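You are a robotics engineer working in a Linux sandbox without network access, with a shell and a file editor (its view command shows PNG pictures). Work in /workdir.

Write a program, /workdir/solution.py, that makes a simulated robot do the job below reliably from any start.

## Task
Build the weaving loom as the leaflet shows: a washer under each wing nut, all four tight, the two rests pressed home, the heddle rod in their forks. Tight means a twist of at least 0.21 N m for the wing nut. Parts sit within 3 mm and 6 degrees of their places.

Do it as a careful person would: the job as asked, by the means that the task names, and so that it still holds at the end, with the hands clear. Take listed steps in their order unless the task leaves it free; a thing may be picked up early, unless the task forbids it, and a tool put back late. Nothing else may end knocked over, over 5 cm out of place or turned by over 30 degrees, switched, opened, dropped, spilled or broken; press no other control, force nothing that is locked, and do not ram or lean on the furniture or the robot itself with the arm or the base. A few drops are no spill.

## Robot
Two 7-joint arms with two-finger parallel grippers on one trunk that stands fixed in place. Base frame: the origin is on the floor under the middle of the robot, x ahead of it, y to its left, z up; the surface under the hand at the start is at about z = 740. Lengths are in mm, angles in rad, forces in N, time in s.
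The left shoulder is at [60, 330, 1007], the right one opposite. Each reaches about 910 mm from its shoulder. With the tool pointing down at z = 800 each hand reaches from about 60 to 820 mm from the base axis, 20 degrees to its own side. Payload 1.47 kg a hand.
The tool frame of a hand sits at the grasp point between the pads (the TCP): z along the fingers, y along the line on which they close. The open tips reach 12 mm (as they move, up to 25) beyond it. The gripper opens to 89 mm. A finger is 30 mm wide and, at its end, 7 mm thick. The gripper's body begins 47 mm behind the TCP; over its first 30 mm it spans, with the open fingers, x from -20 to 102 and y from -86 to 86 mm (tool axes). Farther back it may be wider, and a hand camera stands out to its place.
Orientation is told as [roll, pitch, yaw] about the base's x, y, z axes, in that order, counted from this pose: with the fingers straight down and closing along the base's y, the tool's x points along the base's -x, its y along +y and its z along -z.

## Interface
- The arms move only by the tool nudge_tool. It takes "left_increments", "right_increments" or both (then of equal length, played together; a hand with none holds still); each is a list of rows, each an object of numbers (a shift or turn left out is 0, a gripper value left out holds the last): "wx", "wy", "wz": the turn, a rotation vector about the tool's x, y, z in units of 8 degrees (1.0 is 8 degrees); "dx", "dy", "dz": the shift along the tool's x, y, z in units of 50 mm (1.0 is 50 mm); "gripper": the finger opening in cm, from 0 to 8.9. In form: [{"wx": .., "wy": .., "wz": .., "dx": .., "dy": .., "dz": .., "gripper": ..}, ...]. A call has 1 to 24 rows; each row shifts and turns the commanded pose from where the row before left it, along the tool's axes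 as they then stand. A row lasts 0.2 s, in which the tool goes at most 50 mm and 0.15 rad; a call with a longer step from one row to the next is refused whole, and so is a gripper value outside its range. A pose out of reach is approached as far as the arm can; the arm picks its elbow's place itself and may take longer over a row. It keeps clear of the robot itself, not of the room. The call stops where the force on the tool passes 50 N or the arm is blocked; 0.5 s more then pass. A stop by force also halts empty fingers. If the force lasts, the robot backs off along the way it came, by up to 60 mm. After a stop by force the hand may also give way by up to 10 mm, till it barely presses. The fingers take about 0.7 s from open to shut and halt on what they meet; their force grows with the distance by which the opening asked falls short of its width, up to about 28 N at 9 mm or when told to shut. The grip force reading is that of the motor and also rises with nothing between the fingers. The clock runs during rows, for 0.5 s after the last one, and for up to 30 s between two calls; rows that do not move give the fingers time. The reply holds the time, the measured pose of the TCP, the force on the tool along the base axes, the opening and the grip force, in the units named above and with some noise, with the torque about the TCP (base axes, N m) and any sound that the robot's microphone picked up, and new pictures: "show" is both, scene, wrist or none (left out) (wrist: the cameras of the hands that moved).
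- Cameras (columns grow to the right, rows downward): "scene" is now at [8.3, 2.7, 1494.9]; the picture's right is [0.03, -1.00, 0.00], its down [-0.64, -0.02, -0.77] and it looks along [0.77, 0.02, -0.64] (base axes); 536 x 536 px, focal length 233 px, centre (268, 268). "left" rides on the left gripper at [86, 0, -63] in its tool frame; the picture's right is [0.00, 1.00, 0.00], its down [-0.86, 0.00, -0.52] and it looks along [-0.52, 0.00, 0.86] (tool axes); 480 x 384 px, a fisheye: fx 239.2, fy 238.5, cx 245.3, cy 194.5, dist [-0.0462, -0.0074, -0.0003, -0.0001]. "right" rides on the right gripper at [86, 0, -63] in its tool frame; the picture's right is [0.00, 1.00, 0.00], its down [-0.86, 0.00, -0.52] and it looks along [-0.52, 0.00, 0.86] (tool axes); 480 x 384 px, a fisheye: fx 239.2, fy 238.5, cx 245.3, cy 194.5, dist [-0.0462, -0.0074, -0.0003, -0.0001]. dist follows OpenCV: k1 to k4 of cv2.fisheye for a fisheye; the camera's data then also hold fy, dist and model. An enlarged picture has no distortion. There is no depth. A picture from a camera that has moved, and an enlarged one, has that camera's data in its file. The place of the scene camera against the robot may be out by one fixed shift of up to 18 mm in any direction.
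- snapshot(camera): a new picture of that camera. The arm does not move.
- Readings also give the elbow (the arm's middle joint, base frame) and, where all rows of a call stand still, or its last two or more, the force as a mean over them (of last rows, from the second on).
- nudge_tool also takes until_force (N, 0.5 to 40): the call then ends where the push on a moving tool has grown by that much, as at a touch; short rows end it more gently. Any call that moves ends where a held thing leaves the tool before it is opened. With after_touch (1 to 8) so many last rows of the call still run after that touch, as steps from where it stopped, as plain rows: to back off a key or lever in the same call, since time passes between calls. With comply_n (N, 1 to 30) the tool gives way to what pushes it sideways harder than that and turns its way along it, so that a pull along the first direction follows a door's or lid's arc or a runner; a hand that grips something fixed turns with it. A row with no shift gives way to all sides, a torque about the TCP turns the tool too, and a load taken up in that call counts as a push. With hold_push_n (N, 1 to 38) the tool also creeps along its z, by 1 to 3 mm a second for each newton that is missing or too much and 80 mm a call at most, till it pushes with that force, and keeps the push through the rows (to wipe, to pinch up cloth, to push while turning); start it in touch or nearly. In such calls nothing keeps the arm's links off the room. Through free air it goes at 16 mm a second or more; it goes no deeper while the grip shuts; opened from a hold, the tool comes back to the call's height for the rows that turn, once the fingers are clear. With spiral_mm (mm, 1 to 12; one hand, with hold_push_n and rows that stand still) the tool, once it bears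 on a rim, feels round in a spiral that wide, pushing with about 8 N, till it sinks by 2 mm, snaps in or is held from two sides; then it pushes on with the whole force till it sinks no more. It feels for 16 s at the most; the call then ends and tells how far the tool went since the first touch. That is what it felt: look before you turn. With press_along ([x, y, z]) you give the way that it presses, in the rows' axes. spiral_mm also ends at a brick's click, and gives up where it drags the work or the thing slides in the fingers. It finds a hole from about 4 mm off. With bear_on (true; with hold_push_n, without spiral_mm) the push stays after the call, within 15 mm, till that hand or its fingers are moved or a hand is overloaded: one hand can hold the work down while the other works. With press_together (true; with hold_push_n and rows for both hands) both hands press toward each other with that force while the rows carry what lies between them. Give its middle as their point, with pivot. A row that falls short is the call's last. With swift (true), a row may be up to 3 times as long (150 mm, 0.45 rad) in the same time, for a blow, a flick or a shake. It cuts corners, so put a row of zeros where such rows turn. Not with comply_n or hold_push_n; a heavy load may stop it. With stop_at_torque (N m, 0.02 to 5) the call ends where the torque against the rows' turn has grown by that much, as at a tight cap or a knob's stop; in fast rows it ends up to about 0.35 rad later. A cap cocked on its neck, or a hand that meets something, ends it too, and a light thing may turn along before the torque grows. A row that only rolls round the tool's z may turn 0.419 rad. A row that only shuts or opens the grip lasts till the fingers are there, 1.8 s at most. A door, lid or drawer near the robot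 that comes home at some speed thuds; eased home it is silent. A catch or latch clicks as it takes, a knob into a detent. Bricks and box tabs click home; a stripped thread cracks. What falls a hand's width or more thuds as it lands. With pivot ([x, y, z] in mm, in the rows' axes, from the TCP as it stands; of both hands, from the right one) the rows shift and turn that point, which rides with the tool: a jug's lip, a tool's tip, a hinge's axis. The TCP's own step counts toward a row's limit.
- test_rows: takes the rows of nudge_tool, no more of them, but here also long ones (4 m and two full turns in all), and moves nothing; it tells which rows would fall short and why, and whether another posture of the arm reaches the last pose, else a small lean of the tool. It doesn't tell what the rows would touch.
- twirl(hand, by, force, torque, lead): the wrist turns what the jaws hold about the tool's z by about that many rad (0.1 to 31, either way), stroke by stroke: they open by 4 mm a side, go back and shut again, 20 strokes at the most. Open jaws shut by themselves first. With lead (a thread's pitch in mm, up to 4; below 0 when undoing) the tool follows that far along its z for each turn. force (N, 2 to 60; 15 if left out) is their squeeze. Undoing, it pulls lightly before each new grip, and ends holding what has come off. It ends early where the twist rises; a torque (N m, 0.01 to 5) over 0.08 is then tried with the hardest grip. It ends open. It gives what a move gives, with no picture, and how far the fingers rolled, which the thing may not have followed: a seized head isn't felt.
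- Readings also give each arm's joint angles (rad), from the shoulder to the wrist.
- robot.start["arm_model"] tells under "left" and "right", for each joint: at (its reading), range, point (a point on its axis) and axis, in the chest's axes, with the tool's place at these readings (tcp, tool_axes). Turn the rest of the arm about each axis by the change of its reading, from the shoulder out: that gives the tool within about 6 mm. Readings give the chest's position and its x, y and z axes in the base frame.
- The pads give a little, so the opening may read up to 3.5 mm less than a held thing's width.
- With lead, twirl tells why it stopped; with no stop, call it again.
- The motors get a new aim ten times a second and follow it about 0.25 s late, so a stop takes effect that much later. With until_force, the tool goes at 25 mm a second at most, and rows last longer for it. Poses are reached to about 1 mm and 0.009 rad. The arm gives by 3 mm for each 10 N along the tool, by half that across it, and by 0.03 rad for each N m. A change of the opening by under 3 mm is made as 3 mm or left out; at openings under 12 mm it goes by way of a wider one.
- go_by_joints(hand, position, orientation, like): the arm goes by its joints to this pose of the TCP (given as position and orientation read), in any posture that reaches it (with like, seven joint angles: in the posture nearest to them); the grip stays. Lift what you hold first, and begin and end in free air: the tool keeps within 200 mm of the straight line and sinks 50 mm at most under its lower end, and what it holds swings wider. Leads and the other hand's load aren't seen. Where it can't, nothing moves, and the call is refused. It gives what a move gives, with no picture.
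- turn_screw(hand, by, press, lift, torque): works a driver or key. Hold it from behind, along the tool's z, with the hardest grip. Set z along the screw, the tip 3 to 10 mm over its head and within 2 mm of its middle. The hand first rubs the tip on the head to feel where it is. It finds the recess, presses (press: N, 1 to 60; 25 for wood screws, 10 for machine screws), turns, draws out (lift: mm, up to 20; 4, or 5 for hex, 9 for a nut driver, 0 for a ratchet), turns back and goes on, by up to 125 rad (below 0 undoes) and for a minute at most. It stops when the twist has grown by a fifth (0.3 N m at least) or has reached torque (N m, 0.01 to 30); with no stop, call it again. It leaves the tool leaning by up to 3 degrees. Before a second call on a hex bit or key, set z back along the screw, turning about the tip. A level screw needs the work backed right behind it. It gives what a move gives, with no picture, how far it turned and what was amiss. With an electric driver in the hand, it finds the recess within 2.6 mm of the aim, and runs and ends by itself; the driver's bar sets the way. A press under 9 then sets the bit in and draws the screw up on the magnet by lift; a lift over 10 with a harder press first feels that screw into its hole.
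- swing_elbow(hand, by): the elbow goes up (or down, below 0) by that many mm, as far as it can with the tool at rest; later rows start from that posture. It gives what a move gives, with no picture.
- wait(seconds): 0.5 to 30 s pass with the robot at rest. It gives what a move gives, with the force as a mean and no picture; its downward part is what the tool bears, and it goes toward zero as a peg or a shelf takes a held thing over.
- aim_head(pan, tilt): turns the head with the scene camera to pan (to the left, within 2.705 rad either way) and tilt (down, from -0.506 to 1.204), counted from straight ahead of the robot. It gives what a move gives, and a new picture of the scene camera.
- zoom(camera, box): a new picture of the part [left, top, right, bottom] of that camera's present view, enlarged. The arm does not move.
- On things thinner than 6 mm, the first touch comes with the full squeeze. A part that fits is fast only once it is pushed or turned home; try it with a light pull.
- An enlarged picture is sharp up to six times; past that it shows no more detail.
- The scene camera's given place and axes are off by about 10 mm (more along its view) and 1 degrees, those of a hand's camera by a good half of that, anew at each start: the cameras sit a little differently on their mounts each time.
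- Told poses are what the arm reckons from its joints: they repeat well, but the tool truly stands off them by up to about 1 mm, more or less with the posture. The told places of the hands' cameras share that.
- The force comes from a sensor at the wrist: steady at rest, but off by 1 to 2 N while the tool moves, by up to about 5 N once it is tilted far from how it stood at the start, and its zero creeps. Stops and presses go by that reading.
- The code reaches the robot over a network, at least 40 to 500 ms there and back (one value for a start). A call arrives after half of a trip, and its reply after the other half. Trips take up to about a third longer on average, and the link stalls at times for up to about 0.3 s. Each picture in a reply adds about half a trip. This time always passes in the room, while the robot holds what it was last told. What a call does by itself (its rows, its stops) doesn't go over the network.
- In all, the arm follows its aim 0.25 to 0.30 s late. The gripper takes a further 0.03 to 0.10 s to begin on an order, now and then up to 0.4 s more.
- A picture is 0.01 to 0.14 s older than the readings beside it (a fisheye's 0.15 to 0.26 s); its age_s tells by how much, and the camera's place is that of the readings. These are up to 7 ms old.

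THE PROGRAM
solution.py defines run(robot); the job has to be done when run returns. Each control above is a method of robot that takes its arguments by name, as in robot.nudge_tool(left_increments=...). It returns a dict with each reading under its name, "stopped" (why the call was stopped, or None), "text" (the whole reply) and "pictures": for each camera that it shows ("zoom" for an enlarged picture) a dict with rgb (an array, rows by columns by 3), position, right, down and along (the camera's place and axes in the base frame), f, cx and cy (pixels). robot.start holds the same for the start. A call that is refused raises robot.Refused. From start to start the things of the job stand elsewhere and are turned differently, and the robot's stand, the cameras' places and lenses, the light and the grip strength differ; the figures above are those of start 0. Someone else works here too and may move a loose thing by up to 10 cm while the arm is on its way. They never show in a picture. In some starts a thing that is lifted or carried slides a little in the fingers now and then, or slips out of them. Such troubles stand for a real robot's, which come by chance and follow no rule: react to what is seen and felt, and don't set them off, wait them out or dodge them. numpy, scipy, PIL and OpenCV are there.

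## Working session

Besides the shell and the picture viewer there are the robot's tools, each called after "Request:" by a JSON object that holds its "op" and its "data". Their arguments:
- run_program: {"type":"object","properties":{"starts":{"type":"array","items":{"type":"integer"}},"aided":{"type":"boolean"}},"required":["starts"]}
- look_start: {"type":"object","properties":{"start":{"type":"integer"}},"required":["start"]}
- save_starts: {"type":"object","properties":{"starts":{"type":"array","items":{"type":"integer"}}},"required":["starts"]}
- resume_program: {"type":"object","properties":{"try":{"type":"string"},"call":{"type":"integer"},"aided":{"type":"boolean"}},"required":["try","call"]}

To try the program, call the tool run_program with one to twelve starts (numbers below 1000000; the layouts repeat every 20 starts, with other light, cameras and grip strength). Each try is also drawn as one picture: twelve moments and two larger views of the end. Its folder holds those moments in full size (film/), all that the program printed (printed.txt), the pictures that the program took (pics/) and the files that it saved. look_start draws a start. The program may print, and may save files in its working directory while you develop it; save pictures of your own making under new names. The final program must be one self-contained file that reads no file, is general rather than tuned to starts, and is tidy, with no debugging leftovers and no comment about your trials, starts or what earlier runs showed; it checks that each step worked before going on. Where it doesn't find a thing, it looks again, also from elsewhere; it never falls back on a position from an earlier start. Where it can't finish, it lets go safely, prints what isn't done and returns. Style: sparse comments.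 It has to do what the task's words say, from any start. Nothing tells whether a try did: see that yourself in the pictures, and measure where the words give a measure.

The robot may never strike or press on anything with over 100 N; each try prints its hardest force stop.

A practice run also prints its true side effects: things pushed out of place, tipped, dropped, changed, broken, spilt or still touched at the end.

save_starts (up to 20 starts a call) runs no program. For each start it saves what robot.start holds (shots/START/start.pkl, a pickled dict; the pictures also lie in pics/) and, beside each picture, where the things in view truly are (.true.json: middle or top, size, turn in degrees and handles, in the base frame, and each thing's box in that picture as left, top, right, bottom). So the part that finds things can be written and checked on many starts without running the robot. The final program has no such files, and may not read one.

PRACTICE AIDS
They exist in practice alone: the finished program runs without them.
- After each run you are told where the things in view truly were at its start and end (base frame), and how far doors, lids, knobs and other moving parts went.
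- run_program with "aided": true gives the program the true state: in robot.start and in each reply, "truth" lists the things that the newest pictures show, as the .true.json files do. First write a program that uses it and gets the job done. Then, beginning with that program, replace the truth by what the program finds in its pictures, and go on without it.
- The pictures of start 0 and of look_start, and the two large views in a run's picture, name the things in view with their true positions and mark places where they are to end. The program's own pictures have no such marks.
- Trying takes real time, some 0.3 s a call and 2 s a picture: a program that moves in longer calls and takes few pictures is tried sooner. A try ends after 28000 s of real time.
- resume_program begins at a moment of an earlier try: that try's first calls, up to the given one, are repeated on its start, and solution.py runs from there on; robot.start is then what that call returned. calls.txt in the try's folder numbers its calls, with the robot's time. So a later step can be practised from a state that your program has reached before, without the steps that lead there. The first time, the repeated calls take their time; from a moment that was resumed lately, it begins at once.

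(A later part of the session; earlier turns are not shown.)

```bash
cd /workdir && cat hand.py plan.py
```

```text
from bench import *

DOWN = np.diag([-1.0, 1.0, -1.0])
LIKED = np.array([0.3, 0.4, 0.0, 1.3, 0.0, 0.9, 0.0])
SEEDS = [LIKED, LIKED + [0, 0, 0, 0.8, 1.5, 0, -2.2], LIKED + [0, 0, 0, 0.8, -1.5, 0, 2.2]]
SWING_Z = BOARD_Z + 105


def pointing(yaw, pitch=0.0):
    """Tool axes: at yaw 0 the camera is on the far side; pitch leans the hand back from its camera."""
    return rz(yaw + np.pi) @ DOWN @ turn([0, pitch, 0])


def lifted(T, height):
    return shifted(T, height * UP)


class Arm:
    def __init__(self, model, chest):
        self.at, self.range = np.array(model['at']), np.array(model['range'])
        self.point, self.axis = np.array(model['point']) + chest, unit(model['axis'])
        self.tool = frame(Rot.from_matrix(np.transpose(model['tool_axes'])).as_matrix(), np.add(model['tcp'], chest))
        self.shoulder = self.point[0]
        self.wrist = apply(inv(self.tool), self.point[5])
        self.span = 648.9
        self.solved = {}

    def forward(self, q):
        T, points, axes = np.eye(4), [], []
        for R, p, a in zip(turn(self.axis * (q - self.at)[:, None]), self.point, self.axis):
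            points.append(T[:3, :3] @ p + T[:3, 3]), axes.append(T[:3, :3] @ a)
            T = T @ frame(R, p - R @ p)
        return T @ self.tool, np.array(points), np.array(axes)

    def slack(self, T):
        """How much farther the arm could stretch at this pose."""
        z = T[..., :3, 2]
        d = T[..., :3, 3] + z * self.wrist[2] - self.shoulder
        along = (d * z).sum(-1)
        return self.span - np.hypot(along, np.sqrt((d * d).sum(-1) - along ** 2) - np.hypot(*self.wrist[:2]))

    def solve(self, goal, q, liked=None, rounds=50):
        q = np.array(q, float)
        for i in range(rounds):
            T, points, axes = self.forward(q)
            e = np.r_[(goal[:3, 3] - T[:3, 3]) / 300, Rot.from_matrix(goal[:3, :3] @ T[:3, :3].T).as_rotvec()]
            settling = liked is not None and i < rounds // 2
            if not settling and np.linalg.norm(e) < 1e-3:
                return q
            J = np.vstack([np.cross(axes, T[:3, 3] - points).T / 300, axes.T])
            back = J.T @ np.linalg.inv(J @ J.T + 5e-4 * np.eye(6))
            d = back @ e
            if settling:
                d += 0.3 * (np.eye(7) - back @ J) @ (liked - q)
            q = np.clip(q + d / max(1, np.abs(d).max() / 0.4), self.range[:, 0] + 0.05, self.range[:, 1] - 0.05)
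        return None

    def comfortable(self, q):
        """Whether the joints have room, and the wrist and elbow stay clear of the table and the trunk."""
        elbow, wrist = self.forward(q)[1][[3, 5]]
        return (np.minimum(q - self.range[:, 0], self.range[:, 1] - q).min() > 0.2 and wrist[2] > TABLE_Z + 125
                and elbow[2] > TABLE_Z + 250 and np.hypot(*wrist[:2]) > 260 and wrist[0] > 150)

    def posture(self, goal):
        """Comfortable joint angles near the pose, or None."""
        key = tuple(np.r_[goal[:3, 3] / 20, goal[:3, 0] * 12, goal[:3, 2] * 12].round())
        if self.slack(goal) < 5:
            return None
        if key not in self.solved:
            found = (self.solve(goal, seed, LIKED) for seed in SEEDS)
            self.solved[key] = next((q for q in found if q is not None and self.comfortable(q)), None)
        return self.solved[key]


class Hand:
    def __init__(self, robot, state, name):
        self.robot, self.state, self.name = robot, state, name
        self.side = 1 if name == 'left' else -1
        self.arm = Arm(state['arm_model'][name], state['chest position'])
        self.lens = View(state['pictures'][name])
        self.mount = inv(self.pose) @ self.lens.told
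        self.fix, self.cast = np.eye(4), np.zeros(2)
        self.aim, self.rested = self.pose, True
        self.load, self.grasp = None, None

    def reading(self, what):
        return np.array(self.state[f'{self.name}_{what}'], float)

    @property
    def pose(self):
        return frame(Rot.from_euler('xyz', self.reading('orientation')).as_matrix() @ DOWN, self.reading('position'))

    @property
    def opening(self):
        return float(self.reading('gripper_width'))

    @property
    def joints(self):
        return self.reading('joint angles')

    def call(self, control, **args):
        reply = getattr(self.robot, control)(**args)
        self.state.update(reply)
        off = inv(self.aim) @ self.pose
        give = np.linalg.norm(self.reading('wrist_force'))
        if reply['stopped'] or np.linalg.norm(off[:3, 3]) > 2.5 + 0.3 * give or angle_of(off[:3, :3]) > 0.025 + 0.002 * give:
            self.aim = self.pose
        if self.load:
            self.load.T = self.pose @ self.grasp
        self.rested = False
        return reply

    def way(self, start, goal, step):
        """Poses along a straight line, turning evenly."""
        spin = Rot.from_matrix(goal[:3, :3] @ start[:3, :3].T).as_rotvec()
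        shift = goal[:3, 3] - start[:3, 3]
        n = int(np.ceil(max(np.linalg.norm(shift) / step, np.linalg.norm(spin) / 0.14, 1e-3)))
        return [frame(turn(spin * s) @ start[:3, :3], start[:3, 3] + shift * s) for s in np.arange(1, n + 1) / n]

    def follow(self, poses, pause=0, openings=None, **how):
        """Plays the poses, then that many still rows, with openings by row; tells why the hand stopped, if it did."""
        poses = poses + poses[-1:] * pause
        for first in range(0, len(poses), 24):
            rows = []
            for i, T in enumerate(poses[first:first + 24], first):
                d = inv(self.aim) @ T
                values = np.r_[d[:3, 3] / 50, Rot.from_matrix(d[:3, :3]).as_rotvec() / np.radians(8)].round(6)
                rows.append({k: float(v) for k, v in zip(('dx', 'dy', 'dz', 'wx', 'wy', 'wz'), values) if v})
                if i in (openings or {}):
                    rows[-1]['gripper'] = float(np.clip(openings[i], 0, 89)) / 10
                rows[-1] = rows[-1] or {'dz': 0.0}
                self.aim = T
            stopped = self.call('nudge_tool', **{f'{self.name}_increments': rows}, **how)['stopped']
            if stopped:
                return stopped
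        self.rested = pause > 1
        return None

    def move(self, *goals, step=40.0, **how):
        poses = [self.aim]
        for goal in goals:
            poses += self.way(poses[-1], goal, step)
        return self.follow(poses[1:], **how)

    def shift(self, by, **how):
        return self.move(shifted(self.aim, by), **how)

    def rolled(self, angle, step=0.41):
        """The poses of a turn about the tool's own axis."""
        n = int(np.ceil(abs(angle) / step + 1e-6))
        return [self.aim @ frame(rz(angle * s)) for s in np.arange(1, n + 1) / n]

    def settle(self, goal, within=0.35, lever=30.0):
        """Works off what the joints leave short of the pose."""
        for _ in range(4):
            off = goal[:3, :3] @ self.pose[:3, :3].T
            miss = goal[:3, 3] - self.pose[:3, 3]
            if max(np.linalg.norm(miss[:2]), abs(miss[2]) / 2, lever * angle_of(off)) < within:
                break
            self.move(frame(off @ self.aim[:3, :3], self.aim[:3, 3] + miss), pause=1)

    def grip(self, opening):
        self.follow([self.aim], openings={0: opening})
        self.rested = True
        return self.opening

    def rest(self):
        if not self.rested:
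            self.follow([self.aim])
            self.rested = True

    def above(self, T, height):
        """The pose so much higher, drawn in as far as the arm's reach asks."""
        T = lifted(T, height)
        while self.arm.slack(T) < 6:
            T = shifted(T, 2 * unit((self.arm.shoulder - T[:3, 3]) * [1, 1, 0.2]))
        return T

    def outline(self):
        """The corners of the hand and its load, in tool axes."""
        corners = [box(*b) for b in hand_boxes(self.opening)]
        return np.vstack(corners + ([apply(self.grasp, self.load.kind.shape.V)] if self.load else []))

    def jump(self, goal, like):
        reply = self.call('go_by_joints', hand=self.name, position=goal[:3, 3].tolist(), like=like.tolist(),
                          orientation=Rot.from_matrix(goal[:3, :3] @ DOWN).as_euler('xyz').tolist())
        self.aim = self.pose
        return reply['stopped']

    def travel(self, goal, wall=np.inf, like=None, opening=None):
        """Goes up, over by the joints, and down to the pose, keeping on this side of the wall."""
        like = self.arm.posture(goal) if like is None else like
        if like is None:
            raise Trouble(f'the {self.name} hand cannot reach {goal[:3, 3].round()}')
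        outline, openings = self.outline(), None if opening is None else {0: opening}
        off = inv(self.aim) @ goal
        if np.linalg.norm(off[:3, 3]) > 50 or angle_of(off[:3, :3]) > 0.35 or np.abs(like - self.joints).max() > 1:
            for back in (0, 50, 100, 150, 200):
                start, end = (self.above(shifted(T, [-min(back, max(T[0, 3] - 400, 0)), 0, 0]),
                                         max(SWING_Z + back / 2 - apply(T, outline)[:, 2].min(), 0)) for T in (self.aim, goal))
                ends = [self.arm.solve(T, q) for T, q in ((start, self.joints), (end, like))]
                ends = [q if found is None else found for found, q in zip(ends, (self.joints, like))]
                swept = np.vstack([apply(self.arm.forward(q)[0], outline) for q in np.linspace(*ends, 16)])
                if swept[:, 0].max() < wall - 15 and swept[:, 2].min() > SWING_Z - 25:
                    break
            if np.linalg.norm(start[:3, 3] - self.aim[:3, 3]) > 8:
                self.insist(self.move(self.above(self.aim, min(start[2, 3] - self.aim[2, 3], 60)), start))
            self.insist(self.jump(end, ends[1]))
        self.insist(self.move(goal, pause=2, openings=openings))

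    def insist(self, stopped):
        if stopped:
            raise Trouble(f'the {self.name} hand was stopped: {stopped}')

    def view(self, picture):
        view = View(picture, self.fix, self.cast)
        view.tool = view.told @ inv(self.mount)
        view.hidden_by = [(Shape([box(*b) for b in hand_boxes(self.opening)[[0, 2, 5, 6, 7, 8, 9, 10]]]), view.tool)]
        return view

    def zoom(self, left, top, right, bottom):
        self.rest()
        reply = self.robot.zoom(camera=self.name, box=[int(left), int(top), int(right), int(bottom)])
        return self.view(reply['pictures']['zoom'])

    def look(self, points, margin=8.0):
        """An enlarged picture that holds these points with a margin in mm."""
        self.rest()
        self.lens.T = self.pose @ self.mount @ self.fix
        points = np.reshape(points, (-1, 3))
        uv = self.lens.project(points)
        half = np.clip(np.ptp(uv, axis=0).max() / 2 + margin * self.lens.scale(points.mean(0)), 36, 150)
        centre = np.clip((uv.min(0) + uv.max(0)) / 2, half, self.lens.size - half)
        return self.zoom(*(centre - half), *(centre + half))

    def eye_pose(self, target, yaw, height):
        """The upright pose that has the camera so high over the target."""
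        R = pointing(yaw)
        return frame(R, target + height * UP - R @ self.mount[:3, 3])

    def study_fingers(self):
        """Finds how the camera sits on its mount from the outlines of the fingers."""
        self.travel(frame(pointing(-self.side * 1.9, 0.85), [370, 400 * self.side, 890]))
        self.fingers = []
        for opening, area in ((89, (120, 134, 370, 384)), (50, (150, 194, 340, 384)), (20, (160, 200, 330, 370))):
            self.grip(opening)
            view = self.zoom(*area)
            view.hidden_by = []
            self.fingers.append((view, finger_shape(self.opening)))
        tries = []
        for x, y in ((0, 0), (6, 0), (-6, 0), (0, 7), (0, -7)):
            tries.append(self.fit_mount(frame(p=[x, y, 0]), 9))
            if tries[-1][-1] > 0.9:
                break
        self.fix = self.fit_mount(max(tries, key=lambda found: found[-1])[0], 1)[0]

    def fit_mount(self, fix, reach, stands=(), board=np.eye(4)):
        """The camera's mount and the board's pose that best suit the fingers and these sets of views."""
        def place(x):
            to_told = inv(nudged(fix, x))
            items = [(v, shape, v.T @ to_told @ inv(self.mount)) for v, shape in self.fingers]
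            for k, views in enumerate(stands):
                error = nudged(views[0].tool, x[9 + 6 * k:]) @ inv(views[0].tool)
                seen = to_told @ inv(views[0].told) @ error @ nudged(board, np.r_[x[6:8], 0, 0, 0, x[8]])
                items += [(v, shape, v.T @ seen) for v in views for shape in (BOARD, FIXTURES)]
            return items

        x, met = fit(place, [8, 8, 8, 1, 1, 1, 8, 8, 2] + [0.5, 0.5, 0.7, 0.12, 0.12, 0.12] * len(stands), reach, rounds=7)
        return nudged(fix, x), nudged(board, np.r_[x[6:8], 0, 0, 0, x[8]]), met
from hand import *
from collections import namedtuple
from itertools import product

X, Y, Z = np.eye(3)
PAD_HALF, PAD_INSET = 14.5, 1.4
Carry = namedtuple('Carry', 'cost hand grip tool opening grasp goal release')


def both(*values):
    return (0.0,) + tuple(s * v for v in values for s in (1, -1))


class Grip:
    """A way to hold a kind: the pads close along axis on an anchor, which lies one of these margins inside them."""

    def __init__(self, axis, width, anchors, margins, pitches=(0.0,), rolls=(0.0,), floor=1.5, cost=0.0):
        self.axis, self.width, self.floor = axis, width, floor
        self.anchors = np.array(anchors, float)
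        self.turns = [(turn([0, p, 0]), turn([r, 0, 0]), cost + abs(p) + 8 * abs(r)) for p, r in product(pitches, rolls)]
        self.seats = np.array([[s * (PAD_HALF - m), 0, tip_depth(width) - PAD_INSET - m] for m in margins for s in both(1)])
        self.seat_costs = np.array([2 * (1 - m / margins[0]) ** 2 + 0.1 * abs(s) for m in margins for s in both(1)])
        tips = np.vstack([p[p[:, 2] > 0] for p in finger_parts(width)[:2]])
        tips = tips[np.abs(tips[:, 1]) > width / 2 + 3]
        body = np.vstack([box(*b) for b in hand_boxes(width + 14)[:4]])
        self.lows = np.vstack([tips, body])
        self.heights = np.r_[np.full(len(tips), floor), np.full(len(body), 5.0)]

    def poses(self, T):
        """Costs, tool poses, and those poses square to the thing, as it sits once the pads have closed."""
        anchors = apply(T, self.anchors)[:, None]
        costs = (np.linalg.norm(self.anchors - self.anchors[0], axis=1)[:, None] / 40 + self.seat_costs).ravel()
        for sign, (pitch, roll, cost) in product((1, -1), self.turns):
            y = sign * T[:3, :3] @ self.axis
            z = unit(y[2] * y - UP)
            square = np.stack([np.cross(y, z), y, z], 1) @ pitch
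            if abs((square @ roll)[2, 1]) < 0.6:
                yield (costs + cost,) + tuple(frames(R, (anchors - self.seats @ R.T).reshape(-1, 3)) for R in (square @ roll, square))


def frames(R, places):
    T = np.tile(frame(R), (len(places), 1, 1))
    T[:, :3, 3] = places
    return T


def bar_grip(width, height, margins):
    return Grip(Y, width, [(x, 0, height) for x in both(25, 50, 70)], margins, both(0.15, 0.3, 0.45), both(0.1, 0.2, 0.3))


LEANS = both(0.15, 0.3, 0.42, 0.55, 0.7, 0.85, 1.0, 1.1, 1.17)
NUT_WINGS = Grip(Y, 2.5, [(0, 0, 14.5)], [3.3])
GRIPS = {
    rail: [bar_grip(32, 10, [5.5, 3, 1])],
    beam: [bar_grip(30, 8, [4.5, 2, 0.5])],
    rod: [bar_grip(22, 0, [6.5, 4.5, 3])],
    washer: [Grip(Y, 18.06, [(0, 0, 0.8)], [3.0, 2.3], both(0.12, 0.25, 0.38, 0.5))],
    nut: [Grip(X, 31.8, [(0, 0, NUT_TIP)], [4, 3, 2.5, 2.1, 1.7], LEANS, both(0.15), floor=-0.2)],
    rest: [Grip(X, 40, [(0, 0, z) for z in (27, 20, 13, 33)], [7, 5, 4, 3, 2], LEANS, both(0.15), floor=0.8),
           Grip(Y, 16, [(0, 0, 20)], [7, 4], both(0.2), cost=0.3),
           Grip(Z, 50, [(0, 0, 13)], [5, 3], both(0.2), cost=3.0)],
}


class Planner:
    def __init__(self, bench, hands):
        self.bench, self.hands = bench, hands

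    def clear_of_room(self, grip, tools):
        clear = (tools[:, 2, 2] < -0.3) & ((tools[:, 2, :3] @ grip.lows.T - grip.heights).min(1) + tools[:, 2, 3] >= TABLE_Z)
        P = grip.lows @ tools[clear, :3, :3].transpose(0, 2, 1) + tools[clear, None, :3, 3]
        clear[clear] = ((P[..., 2] - self.bench.ground(P, 1.5) >= grip.heights) & (P[..., 0] < self.bench.wall)).all(1)
        return clear

    def crowding(self, grip, tool, own, others):
        """A cost for how little room the hand has there, and the opening that suits it; None if it has no room."""
        back = inv(tool)
        own, others = apply(back, own), apply(back, others)
        others = others[(np.abs(others - [35, 0, -50]) < [80, 90, 90]).all(1)]
        for slack, cost in ((14, 0.0), (9, 0.3), (5.5, 1.0)):
            boxes = hand_boxes(grip.width + slack)
            fingers = boxes[[5, 6, 8, 9]]
            fingers[0, 1, 0], fingers[2, 1, 1] = grip.width / 2, -grip.width / 2
            fingers[[0, 2], 2, 1] = tip_depth(grip.width)
            near = min(distance(fingers, others), distance(boxes[[0, 1, 2, 3, 4, 7, 10]], np.vstack([own, others])) - 3)
            if near > (3.0 if slack > 6 else 0.8):
                return cost + 0.3 * max(3 - near, 0), grip.width + slack
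        return None

    def strain(self, hand, tool):
        """A cost for how hard the pose is on the arm; None if it is out of reach."""
        q = hand.arm.posture(tool) if hand.arm.slack(tool) > 7 else None
        if q is None or hand.arm.forward(q)[1][5, 0] > self.bench.wall - 70:
            return None
        return max(25 - hand.arm.slack(tool), 0) / 25 + max(abs(q[6]) - 2.4, 0) + 0.03 * abs(q[6])

    def surroundings(self, thing, place):
        return np.vstack([t.points for t in self.bench.near(place, 260, [thing])] + [np.zeros((1, 3))])

    def carries(self, thing, T, goals, grips, hands=None):
        """The cheapest way to take the thing at T and bring it to one of the (cost, pose) goals with one grip."""
        picks = []
        for grip in grips:
            for costs, tools, squares in grip.poses(T):
                picks += [(costs[k], grip, tools[k], squares[k]) for k in np.flatnonzero(self.clear_of_room(grip, tools))]
        points = thing.kind.points[::3]
        others = self.surroundings(thing, T[:3, 3])
        goal_costs, poses = np.array([g[0] for g in goals]), np.array([g[1] for g in goals])
        around, best = {}, None
        for cost, grip, tool, square in sorted(picks, key=lambda p: p[0]):
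            if best and cost + goal_costs.min() >= best.cost - 0.2:
                break
            ends = poses @ inv(T) @ square
            end_costs = goal_costs + 0.5 * np.arccos(np.clip(-ends[:, 2, 2], -1, 1))
            ks = np.flatnonzero(self.clear_of_room(grip, ends))
            able = [(h, ks[h.arm.slack(ends[ks]) > 7]) for h in hands or self.hands if len(ks)]
            able = [(h, ks) for h, ks in able if len(ks) and self.strain(h, tool) is not None]
            room = self.crowding(grip, tool, apply(T, points), others) if able else None
            for hand, ks in able if room else ():
                there = inv(hand.aim) @ tool
                so_far = cost + room[0] + self.strain(hand, tool) + 0.5 * (angle_of(there[:3, :3]) > 0.3 or np.linalg.norm(there[:3, 3]) > 120)
                for k in ks[np.argsort(end_costs[ks])]:
                    if best and so_far + end_costs[k] >= best.cost:
                        break
                    strain = self.strain(hand, ends[k])
                    if strain is not None:
                        if k not in around:
                            around[k] = self.surroundings(thing, poses[k][:3, 3])
                        release = self.crowding(grip, ends[k], apply(poses[k], points), around[k])
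                        total = so_far + end_costs[k] + strain + release[0] if release else np.inf
                        if total < (best.cost if best else np.inf):
                            best = Carry(total, hand, grip, tool, room[1], inv(square) @ T, poses[k], release[1])
        return best

    def laid(self, thing, R, place):
        """The pose with these axes that has the thing's middle over the place and its lowest point on the ground."""
        T = frame(R, np.r_[place[:2], 0] - R @ thing.kind.middle)
        return lifted(T, self.bench.ground(place) - apply(T, thing.kind.shape.V)[:, 2].min())

    def free_places(self, thing, count):
        """Bare places on the table before the board, the handiest first."""
        long = thing.kind.radius > 60
        places = apply(self.bench.board, grid([-235, -275, -315, -355], np.arange(-400, 401, 50.0), 0).reshape(-1, 3))
        reach = np.linspace(-1, 1, 15)[:, None] * Y * (thing.kind.radius if long else 40)
        others = [t for t in self.bench.things if t is not thing]
        handy = [440, thing.middle[1] if long else 0]
        free = (p for p in sorted(places, key=lambda p: np.linalg.norm(p[:2] - handy))
                if p[0] > 310 and min(t.gap(p + reach).min() for t in others) > (45 if long else 60))
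        return [p for p, _ in zip(free, range(count))]

    def resting_poses(self, thing, count):
        """Poses on bare places in which the thing lies as it does now, but turned."""
        R = thing.T[:3, :3]
        if thing.kind is washer:
            places = [apply(self.bench.board, [x, STRIP_Y, 8]) for x in np.arange(-120, 61, 30.0)]
            return [frame(self.bench.board[:3, :3], p) for p in places
                    if np.linalg.norm(thing.middle - p) > 20 and all(t.gap(p)[0] > 18 for t in self.bench.all(washer) if t is not thing)]
        if thing.kind.radius > 60:
            turns = [rz(a) for a in (np.pi / 2, -np.pi / 2)]
        else:
            turns = [rz(a) @ R for a in np.arange(14) * np.pi / 7]
        return [self.laid(thing, R, p) for p in self.free_places(thing, count) for R in turns]

    def upright_goals(self, thing):
        """Poses on a bare place from which a wing nut that is let go comes to stand on its foot."""
        return [(2 * abs(tilt) ** 2, self.laid(thing, rz(yaw) @ turn([tilt, 0, 0]), p)) for p in self.free_places(thing, 2)
                for yaw in np.arange(12) * np.pi / 6 for tilt in both(0.25, 0.35, 0.42, 0.5, 0.57)]

    def first_carry(self, thing, goals, grips):
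        """A carry to a goal, else to a place from which one is possible; and whether it is the former."""
        direct = self.carries(thing, thing.T, goals, grips)
        if direct and direct.cost < 6:
            return direct, True
        onward = [(self.carries(thing, T, goals, grips), T) for T in self.resting_poses(thing, 1)]
        stops = [(carry.cost + 1.5, T) for carry, T in onward if carry]
        stop = self.carries(thing, thing.T, stops, GRIPS[thing.kind]) if stops else None
        if direct and not (stop and stop.cost < direct.cost):
            return direct, True
        return stop, False


def distance(boxes, P):
    """The least distance, along an axis, of these points from these boxes."""
    return min([np.maximum(b[:, 0] - P, P - b[:, 1]).max(1).min() for b in boxes]) if len(P) else np.inf
```

```bash
cd /workdir && cat work.py job.py
```

```text
from plan import *

QUARTER = frame(rz(np.pi / 2))
HALF = frame(rz(np.pi))


class Lost(Trouble):
    pass


class Worker:
    """Finds, takes and puts down things with either hand."""

    def __init__(self, robot):
        self.robot, self.state = robot, dict(robot.start)
        self.hands = [Hand(robot, self.state, name) for name in ('left', 'right')]
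        self.busy = list(self.hands)
        self.bench = self.planner = None
        self.surveys = 0

    def park(self, hand):
        hand.travel(frame(pointing(0, 0.1), [380, 520 * hand.side, 980]), self.bench.wall)

    def go(self, hand, goal, **how):
        for other in self.busy:
            if other is not hand:
                self.park(other)
        self.busy = [hand]
        hand.travel(goal, self.bench.wall, **how)

    def prepare(self):
        try:
            self.bench = Bench([View(picture) for picture in self.state['pictures'].values()])
        except Trouble:
            views = []
            for hand in self.hands:
                hand.travel(frame(pointing(0, 0.2), [480, 280 * hand.side, 1080]))
                views.append(hand.view(self.robot.snapshot(camera=hand.name)['pictures'][hand.name]))
            self.bench = Bench(views)
        self.planner = Planner(self.bench, self.hands)
        for hand in self.hands:
            hand.study_fingers()
        self.busy, views = [], []
        for hand in self.hands:
            middle = apply(self.bench.board, [-70, 330 * hand.side, 0])
            self.go(hand, hand.above(hand.eye_pose(middle, 2.2 * hand.side, 200), 0), opening=89)
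            side = [hand.look(middle + [x, 0, 0], 130) for x in (-40, 160)]
            tiles = self.overview(hand, 0)
            board = refine(side + tiles, BOARD, self.bench.board, [20, 20, 0, 0, 0, 3], 25, step=12)[0]
            hand.fix, self.bench.holders.T, _ = hand.fit_mount(hand.fix, 5, [side, tiles], board)
            hand.cast = self.bench.cast(tiles)
            for view in tiles:
                view.T, view.cast = view.told @ hand.fix, hand.cast
            views += tiles
        self.take_stock(views)

    def overview(self, hand, variant):
        """Enlarged pictures of the hand's half of the table; each variant is taken from another place."""
        x, y, yaw = ((-130, 250, 0), (-180, 150, 0.7), (-150, 330, -0.7))[variant % 3]
        place = apply(self.bench.board, [x, y * hand.side, 310])
        self.go(hand, hand.above(frame(pointing(yaw * hand.side, 0.2), place), 0), opening=89)
        return [hand.look(apply(self.bench.board, [x, y * hand.side, 0]), 125) for x in (-290, -70, 110) for y in (110, 330, 520)]

    def survey(self):
        self.surveys += 1
        self.take_stock([view for hand in self.hands for view in self.overview(hand, self.surveys)])

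    def take_stock(self, views):
        bench = self.bench
        bench.things = [t for t in bench.things if t.built]
        for kind in (rail, beam, rod, nut, rest, washer):
            bench.search(views, kind, kind.count - len(bench.all(kind)), bench.board[:2, 3] - [420, 560], (600, 1110))

    def pictures_of(self, hand, thing):
        if thing.kind.radius < 60:
            return [hand.look(thing.points, 9)]
        along = thing.kind.points[:, 0]
        return [hand.look(thing.points[s * along > 20], 8) for s in (1, -1)]

    def inspect(self, hand, thing):
        """Measures where a loose thing lies from where the hand is."""
        bench, views = self.bench, self.pictures_of(hand, thing)
        if thing.kind in (nut, rest):
            found, sure = bench.best_pose(views[0], thing.kind, thing.middle, [thing], guess=thing.T)
            T, good = found.T, sure > 0.4
        else:
            flat = [0, 0, 0] if thing.kind is washer else [3, 3, 3] if thing.kind is not rod else [0, 0, 3]
            trial = Thing(thing.kind, bench.fit(views, thing, [5, 5, 1.5] + flat, 6 if thing.kind.radius > 60 else 3.5)[0])
            bench.set_down(trial, views[0], 4, [thing])
            T, met = bench.fit(views, trial, [2, 2, 0.7] + flat, 1.5, skip=[thing])
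            good = met > 0.6
        if not good:
            raise Lost(f'a {thing.kind.name} is not where it was')
        thing.T, thing.studied = T, True

    def study(self, thing):
        """Takes a close look from above at a small thing and those near it."""
        stands = [(hand, hand.eye_pose(thing.middle + 25 * rz(yaw) @ X, yaw, 150))
                  for hand in self.hands for yaw in (0.0, -0.7, 0.7)]
        hand, stand = max(stands, key=lambda s: min(s[0].arm.slack(s[1]), 60) + 20 * (s[0] in self.busy))
        self.go(hand, hand.above(stand, 0), opening=70)
        self.inspect(hand, thing)
        for other in self.bench.near(thing.middle, 60, [thing]):
            if other.kind in (nut, rest) and not other.built and not other.studied:
                self.inspect(hand, other)

    def regard(self, hand):
        """Measures how the load sits in the hand."""
        thing, views = hand.load, self.pictures_of(hand, hand.load)
        thing.T = views[0].tool @ hand.grasp
        long = thing.kind.radius > 60
        spread = [2, 2, 2] + ([4, 4, 4] if long else [12, 12, 12])
        T, met = self.bench.fit(views, thing, spread, 4 if long else 2)
        if met < 0.7 and thing.kind in (nut, rest):
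            T = self.bench.best_pose(views[0], thing.kind, thing.middle, [thing], guess=T, held=True)[0].T
        thing.T = T
        thing.T, met = self.bench.fit(views, thing, spread, 1.2)
        if met < 0.45:
            raise Lost(f'the {thing.kind.name} is not to be seen in the hand')
        hand.grasp = inv(views[0].tool) @ thing.T

    def lower(self, hand, goal, beyond=0.0, force=3.5):
        """Goes down to the pose, slowly at last, and stops at a touch; tells how far above the pose it ends."""
        end = shifted(hand.aim, goal[:3, 3] - hand.pose[:3, 3])
        slow = lifted(end, min(4, hand.aim[2, 3] - end[2, 3]))
        hand.follow(hand.way(hand.aim, slow, 10) + hand.way(slow, lifted(end, -beyond), 1), until_force=force)
        return hand.pose[2, 3] - goal[2, 3]

    def line_up(self, hand, goal, height, within=0.35, **how):
        """Goes to that height straight above the pose, exactly."""
        over = lifted(goal, height)
        hand.insist(hand.move(over, pause=1, **how))
        hand.settle(over, within, hand.load.kind.radius if hand.load else 30)

    def rise(self, hand, height):
        hand.insist(hand.follow(hand.way(hand.aim, lifted(hand.aim, 8), 4) + hand.way(lifted(hand.aim, 8), hand.above(hand.aim, height), 20), pause=2))

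    def take(self, thing, carry):
        """Grips the thing and lifts it; tells whether that worked."""
        hand, grip = carry.hand, carry.grip
        self.line_up(hand, carry.tool, 35, openings={0: carry.opening})
        tips = apply(carry.tool, grip.lows)
        grounded = (tips[:, 2] - self.bench.ground(tips, 1.5)).min() < 0.5
        held = False
        if self.lower(hand, carry.tool, 2.0 * grounded) < 2.5:
            held = -4 < hand.grip(0) - grip.width < 2
            if held:
                hand.load, hand.grasp = thing, inv(hand.pose) @ carry.tool @ carry.grasp
            else:
                hand.grip(carry.opening)
        self.rise(hand, 45)
        if held:
            self.regard(hand)
        return held

    def let_go(self, hand, opening, height=50):
        hand.grip(opening)
        hand.load = None
        self.rise(hand, height)

    def put(self, carry, within=0.8):
        """Sets the load down at the carry's goal and sees how it lies."""
        hand, thing = carry.hand, carry.hand.load
        self.go(hand, hand.above(carry.goal @ inv(hand.grasp), 35))
        self.regard(hand)
        tool = carry.goal @ inv(hand.grasp)
        self.line_up(hand, tool, 6, within, step=10, until_force=4)
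        if self.lower(hand, tool, 2.0) > 3.5:
            raise Trouble(f'something is in the way of the {thing.kind.name}')
        self.let_go(hand, carry.release)
        self.inspect(hand, thing)

    def fetch(self, thing, goals, grips=None):
        """Ends with the thing in a hand, in a grip that suits one of the goals."""
        for _ in range(8):
            if thing.kind in (nut, rest) and not thing.studied:
                self.study(thing)
            carry, final = self.planner.first_carry(thing, goals, grips or GRIPS[thing.kind])
            if carry is None:
                raise Trouble(f'there is no way to take a {thing.kind.name}')
            hand = carry.hand
            self.go(hand, hand.above(carry.tool, 70 if thing.kind.radius > 60 else 42), opening=carry.opening)
            self.inspect(hand, thing)
            exact = self.planner.carries(thing, thing.T, [(0, carry.goal)], [carry.grip], [hand])
            if exact and angle_of(exact.tool[:3, :3].T @ carry.tool[:3, :3]) < 0.4 and self.take(thing, exact):
                if final:
                    return exact
                self.put(exact)
        raise Trouble(f'a {thing.kind.name} could not be taken')
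from work import *

BEAM_TOP = RAIL_H + BEAM_H
CORNERS = np.array([(s * HOLE_X, t * STUD_X, STUD_TOP) for s in (1, -1) for t in (1, -1)])


def either_way(T):
    return [(0.0, T), (0.0, T @ HALF)]


class Loom(Worker):
    """The site is a frame on the board: the rails lie along its y, at x = +-HOLE_X."""

    def choose_site(self):
        def cost(site):
            tools = frames(pointing(0), apply(site, CORNERS + [0, 0, 35]))
            slack = np.max([hand.arm.slack(tools) for hand in self.hands], 0).min()
            x, y = (site[:3, 3] - self.bench.board[:3, 3])[:2]
            return 0.4 * max(20 - slack, 0) + len(self.in_the_way(site)) + abs(x + 55) / 50 + abs(y - 30) / 200

        self.site = min((self.bench.board @ frame(p=[x, y, 0]) for x in (-68, -62, -55) for y in range(-20, 150, 10)), key=cost)

    def in_the_way(self, site):
        return [t for t in self.bench.things if not t.built and t.kind is not rail
                and (np.abs(apply(inv(site), t.points)[:, :2]) < [HOLE_X + 24, 146]).all(1).any()]

    def put_aside(self, thing):
        self.put(self.fetch(thing, [(0.2 * k, T) for k, T in enumerate(self.planner.resting_poses(thing, 3))]))

    def rail_place(self, side):
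        return self.site @ frame(p=[side * HOLE_X, 0, 0]) @ QUARTER

    def loose(self, kind):
        things = self.bench.all(kind, built=False)
        if not things:
            raise Lost(f'a {kind.name} is missing')
        return things

    def lay_rails(self):
        for thing in self.in_the_way(self.site):
            self.put_aside(thing)
        while len(self.bench.all(rail, built=True)) < 2:
            options = []
            for thing, side in product(self.loose(rail), (1, -1)):
                place = Thing(rail, self.rail_place(side))
                if all(place.gap(t.points).min() > 5 for t in self.bench.all(rail) if t is not thing):
                    carry = self.planner.carries(thing, thing.T, either_way(place.T), GRIPS[rail])
                    options.append((carry.cost if carry else 99, thing, place.T))
            if not options:
                self.put_aside(min(self.loose(rail), key=lambda t: t.middle[0]))
                continue
            _, thing, place = min(options, key=lambda o: o[0])
            self.put(self.fetch(thing, either_way(place)), 0.35)
            thing.built = True

    def rails(self):
        """The far rail and the near one."""
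        return sorted(self.bench.all(rail, built=True), key=lambda t: -t.middle[0])

    def stud_tops(self):
        """In the order of CORNERS."""
        return np.array([top for t in self.rails()
                         for top in sorted(apply(t.T, [(s * STUD_X, 0, STUD_TOP) for s in (1, -1)]), key=lambda p: -p[1])])

    def measure_rails(self):
        """Looks straight down on each stud with one hand; tells how far the near studs are from their places."""
        stands = {hand: [hand.eye_pose(top, 0, 120) for top in self.stud_tops()] for hand in self.hands}
        hand = max(self.hands, key=lambda h: min(h.arm.slack(T) for T in stands[h]))
        views = {}
        for k in (0, 1, 3, 2):
            if views:
                hand.insist(hand.move(hand.above(stands[hand][k], 0), pause=2))
            else:
                self.go(hand, hand.above(stands[hand][k], 0), opening=89)
            views[k] = hand.look(self.stud_tops()[k], 32)
        for thing, ks in zip(self.rails(), ((0, 1), (2, 3))):
            for reach in (4, 1.2):
                thing.T, met = self.bench.fit([views[k] for k in ks], thing, [3, 3, 1, 0.3, 0.3, 2], reach)
            if met < 0.5:
                thing.built = False
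                raise Lost('a rail has been moved')
        tops = self.stud_tops()
        along = unit((tops[0] - tops[1]) * [1, 1, 0])
        self.site = frame(np.stack([np.cross(along, UP), along, UP], 1), np.r_[tops[:2, :2].mean(0), BOARD_Z]) @ frame(p=[-HOLE_X, 0, 0])
        return (apply(inv(self.site), tops) - CORNERS)[2:, :2]

    def true_rails(self):
        for _ in range(4):
            off = self.measure_rails()
            if np.abs(off[:, 0]).max() < 0.9 and np.abs(off[:, 1]).max() < 1.2:
                return
            self.put(self.fetch(self.rails()[1], either_way(self.rail_place(-1))), 0.3)
        raise Trouble('the rails do not lie true')

    def lay_beam(self, end):
        """Puts a beam over the studs at that end: 0 is the left one."""
        def place():
            a, b = self.stud_tops()[[end, end + 2]]
            along = unit((a - b) * [1, 1, 0])
            return frame(np.stack([along, np.cross(UP, along), UP], 1), (a + b) / 2 - (STUD_TOP - RAIL_H) * UP)

        thing = min(self.loose(beam), key=lambda t: t.middle[1])
        carry = self.fetch(thing, either_way(place()))
        hand, flip = carry.hand, inv(place()) @ carry.goal
        entry = STUD_TOP - RAIL_H
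        for attempt in range(4):
            aside = [0, 45 * (1 if end else -1), 0]
            self.go(hand, hand.above(shifted(place() @ flip @ inv(hand.grasp), aside), entry + 22))
            self.regard(hand)
            views = [hand.look(top, 30) for top in self.stud_tops()[[end, end + 2]]]
            for t, top, view in zip(self.rails(), self.stud_tops()[[end, end + 2]], views):
                self.refit_rail(t, top, view)
            tool = place() @ flip @ inv(hand.grasp)
            self.line_up(hand, tool, entry + 22, 5)
            self.line_up(hand, tool, entry + 3, 0.3, step=10)
            if self.lower(hand, lifted(tool, entry - 5), force=3) < 1.5 and self.lower(hand, tool, 1.5, force=6) < 2:
                self.let_go(hand, carry.release)
                thing.T, thing.built = place() @ flip, True
                return
            self.rise(hand, entry + 20)
        raise Trouble('a beam does not go onto its studs')

    def refit_rail(self, thing, top, view):
        T, met = self.bench.fit([view], thing, [1, 1, 0.3, 0.1, 0.1, 0.5], 2.5)
        self.last = (apply(T @ inv(thing.T), top) - top, met)

    def sight_stud(self, hand, corner):
        """Measures a stud from two sides, turning the wrist in between, and moves the loom's parts to suit."""
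        bench, top = self.bench, self.stud_tops()[corner]
        swing = -1.4 if hand.joints[6] > 0 else 1.4
        views = []
        for angle in (swing, -swing):
            hand.insist(hand.follow(hand.rolled(angle), pause=2))
            views.append(hand.look(top - 10 * UP, 24))
        under, across = self.rails()[corner // 2], min(bench.all(beam, built=True), key=lambda t: t.gap(top)[0])
        centre, near = frame(p=top), bench.near(top, 80)
        sides = [[v.behind([t for t in near if t is not own]) for v in views] for own in (under, across)]

        def moved(x, T):
            return nudged(centre, np.r_[x[:3], 0, 0, x[3]]) @ inv(centre) @ T

        def place(x):
            play = moved(np.r_[x[4:6], 0, x[6]], across.T)
            return ([(v, shape, moved(x, T)) for v in sides[0] for shape, T in ((RAIL, under.T), (STUD, centre))]
                    + [(v, BEAM, moved(x, play)) for v in sides[1]])

        x, met = fit(place, [4, 4, 1.5, 1.5, 0.7, 0.7, 1], 4, rounds=8)
        if met < 0.45:
            raise Lost('the frame is not where it was')
        for t in bench.things[1:]:
            t.T = moved(x, t.T) if t.built else t.T
        self.site = moved(x, self.site)
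        return self.stud_tops()[corner]

    def put_washer(self, corner):
        def goals(top):
            return [(0.0, frame(rz(a), top + (BEAM_TOP + 6 - STUD_TOP) * UP)) for a in np.arange(12) * np.pi / 6]

        top = self.stud_tops()[corner]
        ways = [(self.planner.carries(t, t.T, goals(top), GRIPS[washer]), t) for t in self.loose(washer)]
        thing = min(ways, key=lambda w: w[0].cost if w[0] else 50 + w[1].middle[0] / 1000)[1]
        carry = self.fetch(thing, goals(top))
        hand = carry.hand
        for attempt in range(4):
            self.go(hand, hand.above(carry.goal @ inv(hand.grasp), 35))
            top = self.sight_stud(hand, corner)
            self.regard(hand)
            tool = frame(carry.goal[:3, :3], top) @ inv(hand.grasp)
            self.line_up(hand, tool, 3, 0.3, step=10)
            if self.lower(hand, lifted(tool, -6), force=2.5) < 2:
                self.let_go(hand, carry.release, 30)
                thing.T = frame(p=top + (BEAM_TOP - STUD_TOP) * UP)
                thing.built = True
                return
            self.rise(hand, 25)
        raise Trouble('a washer does not go onto its stud')
```

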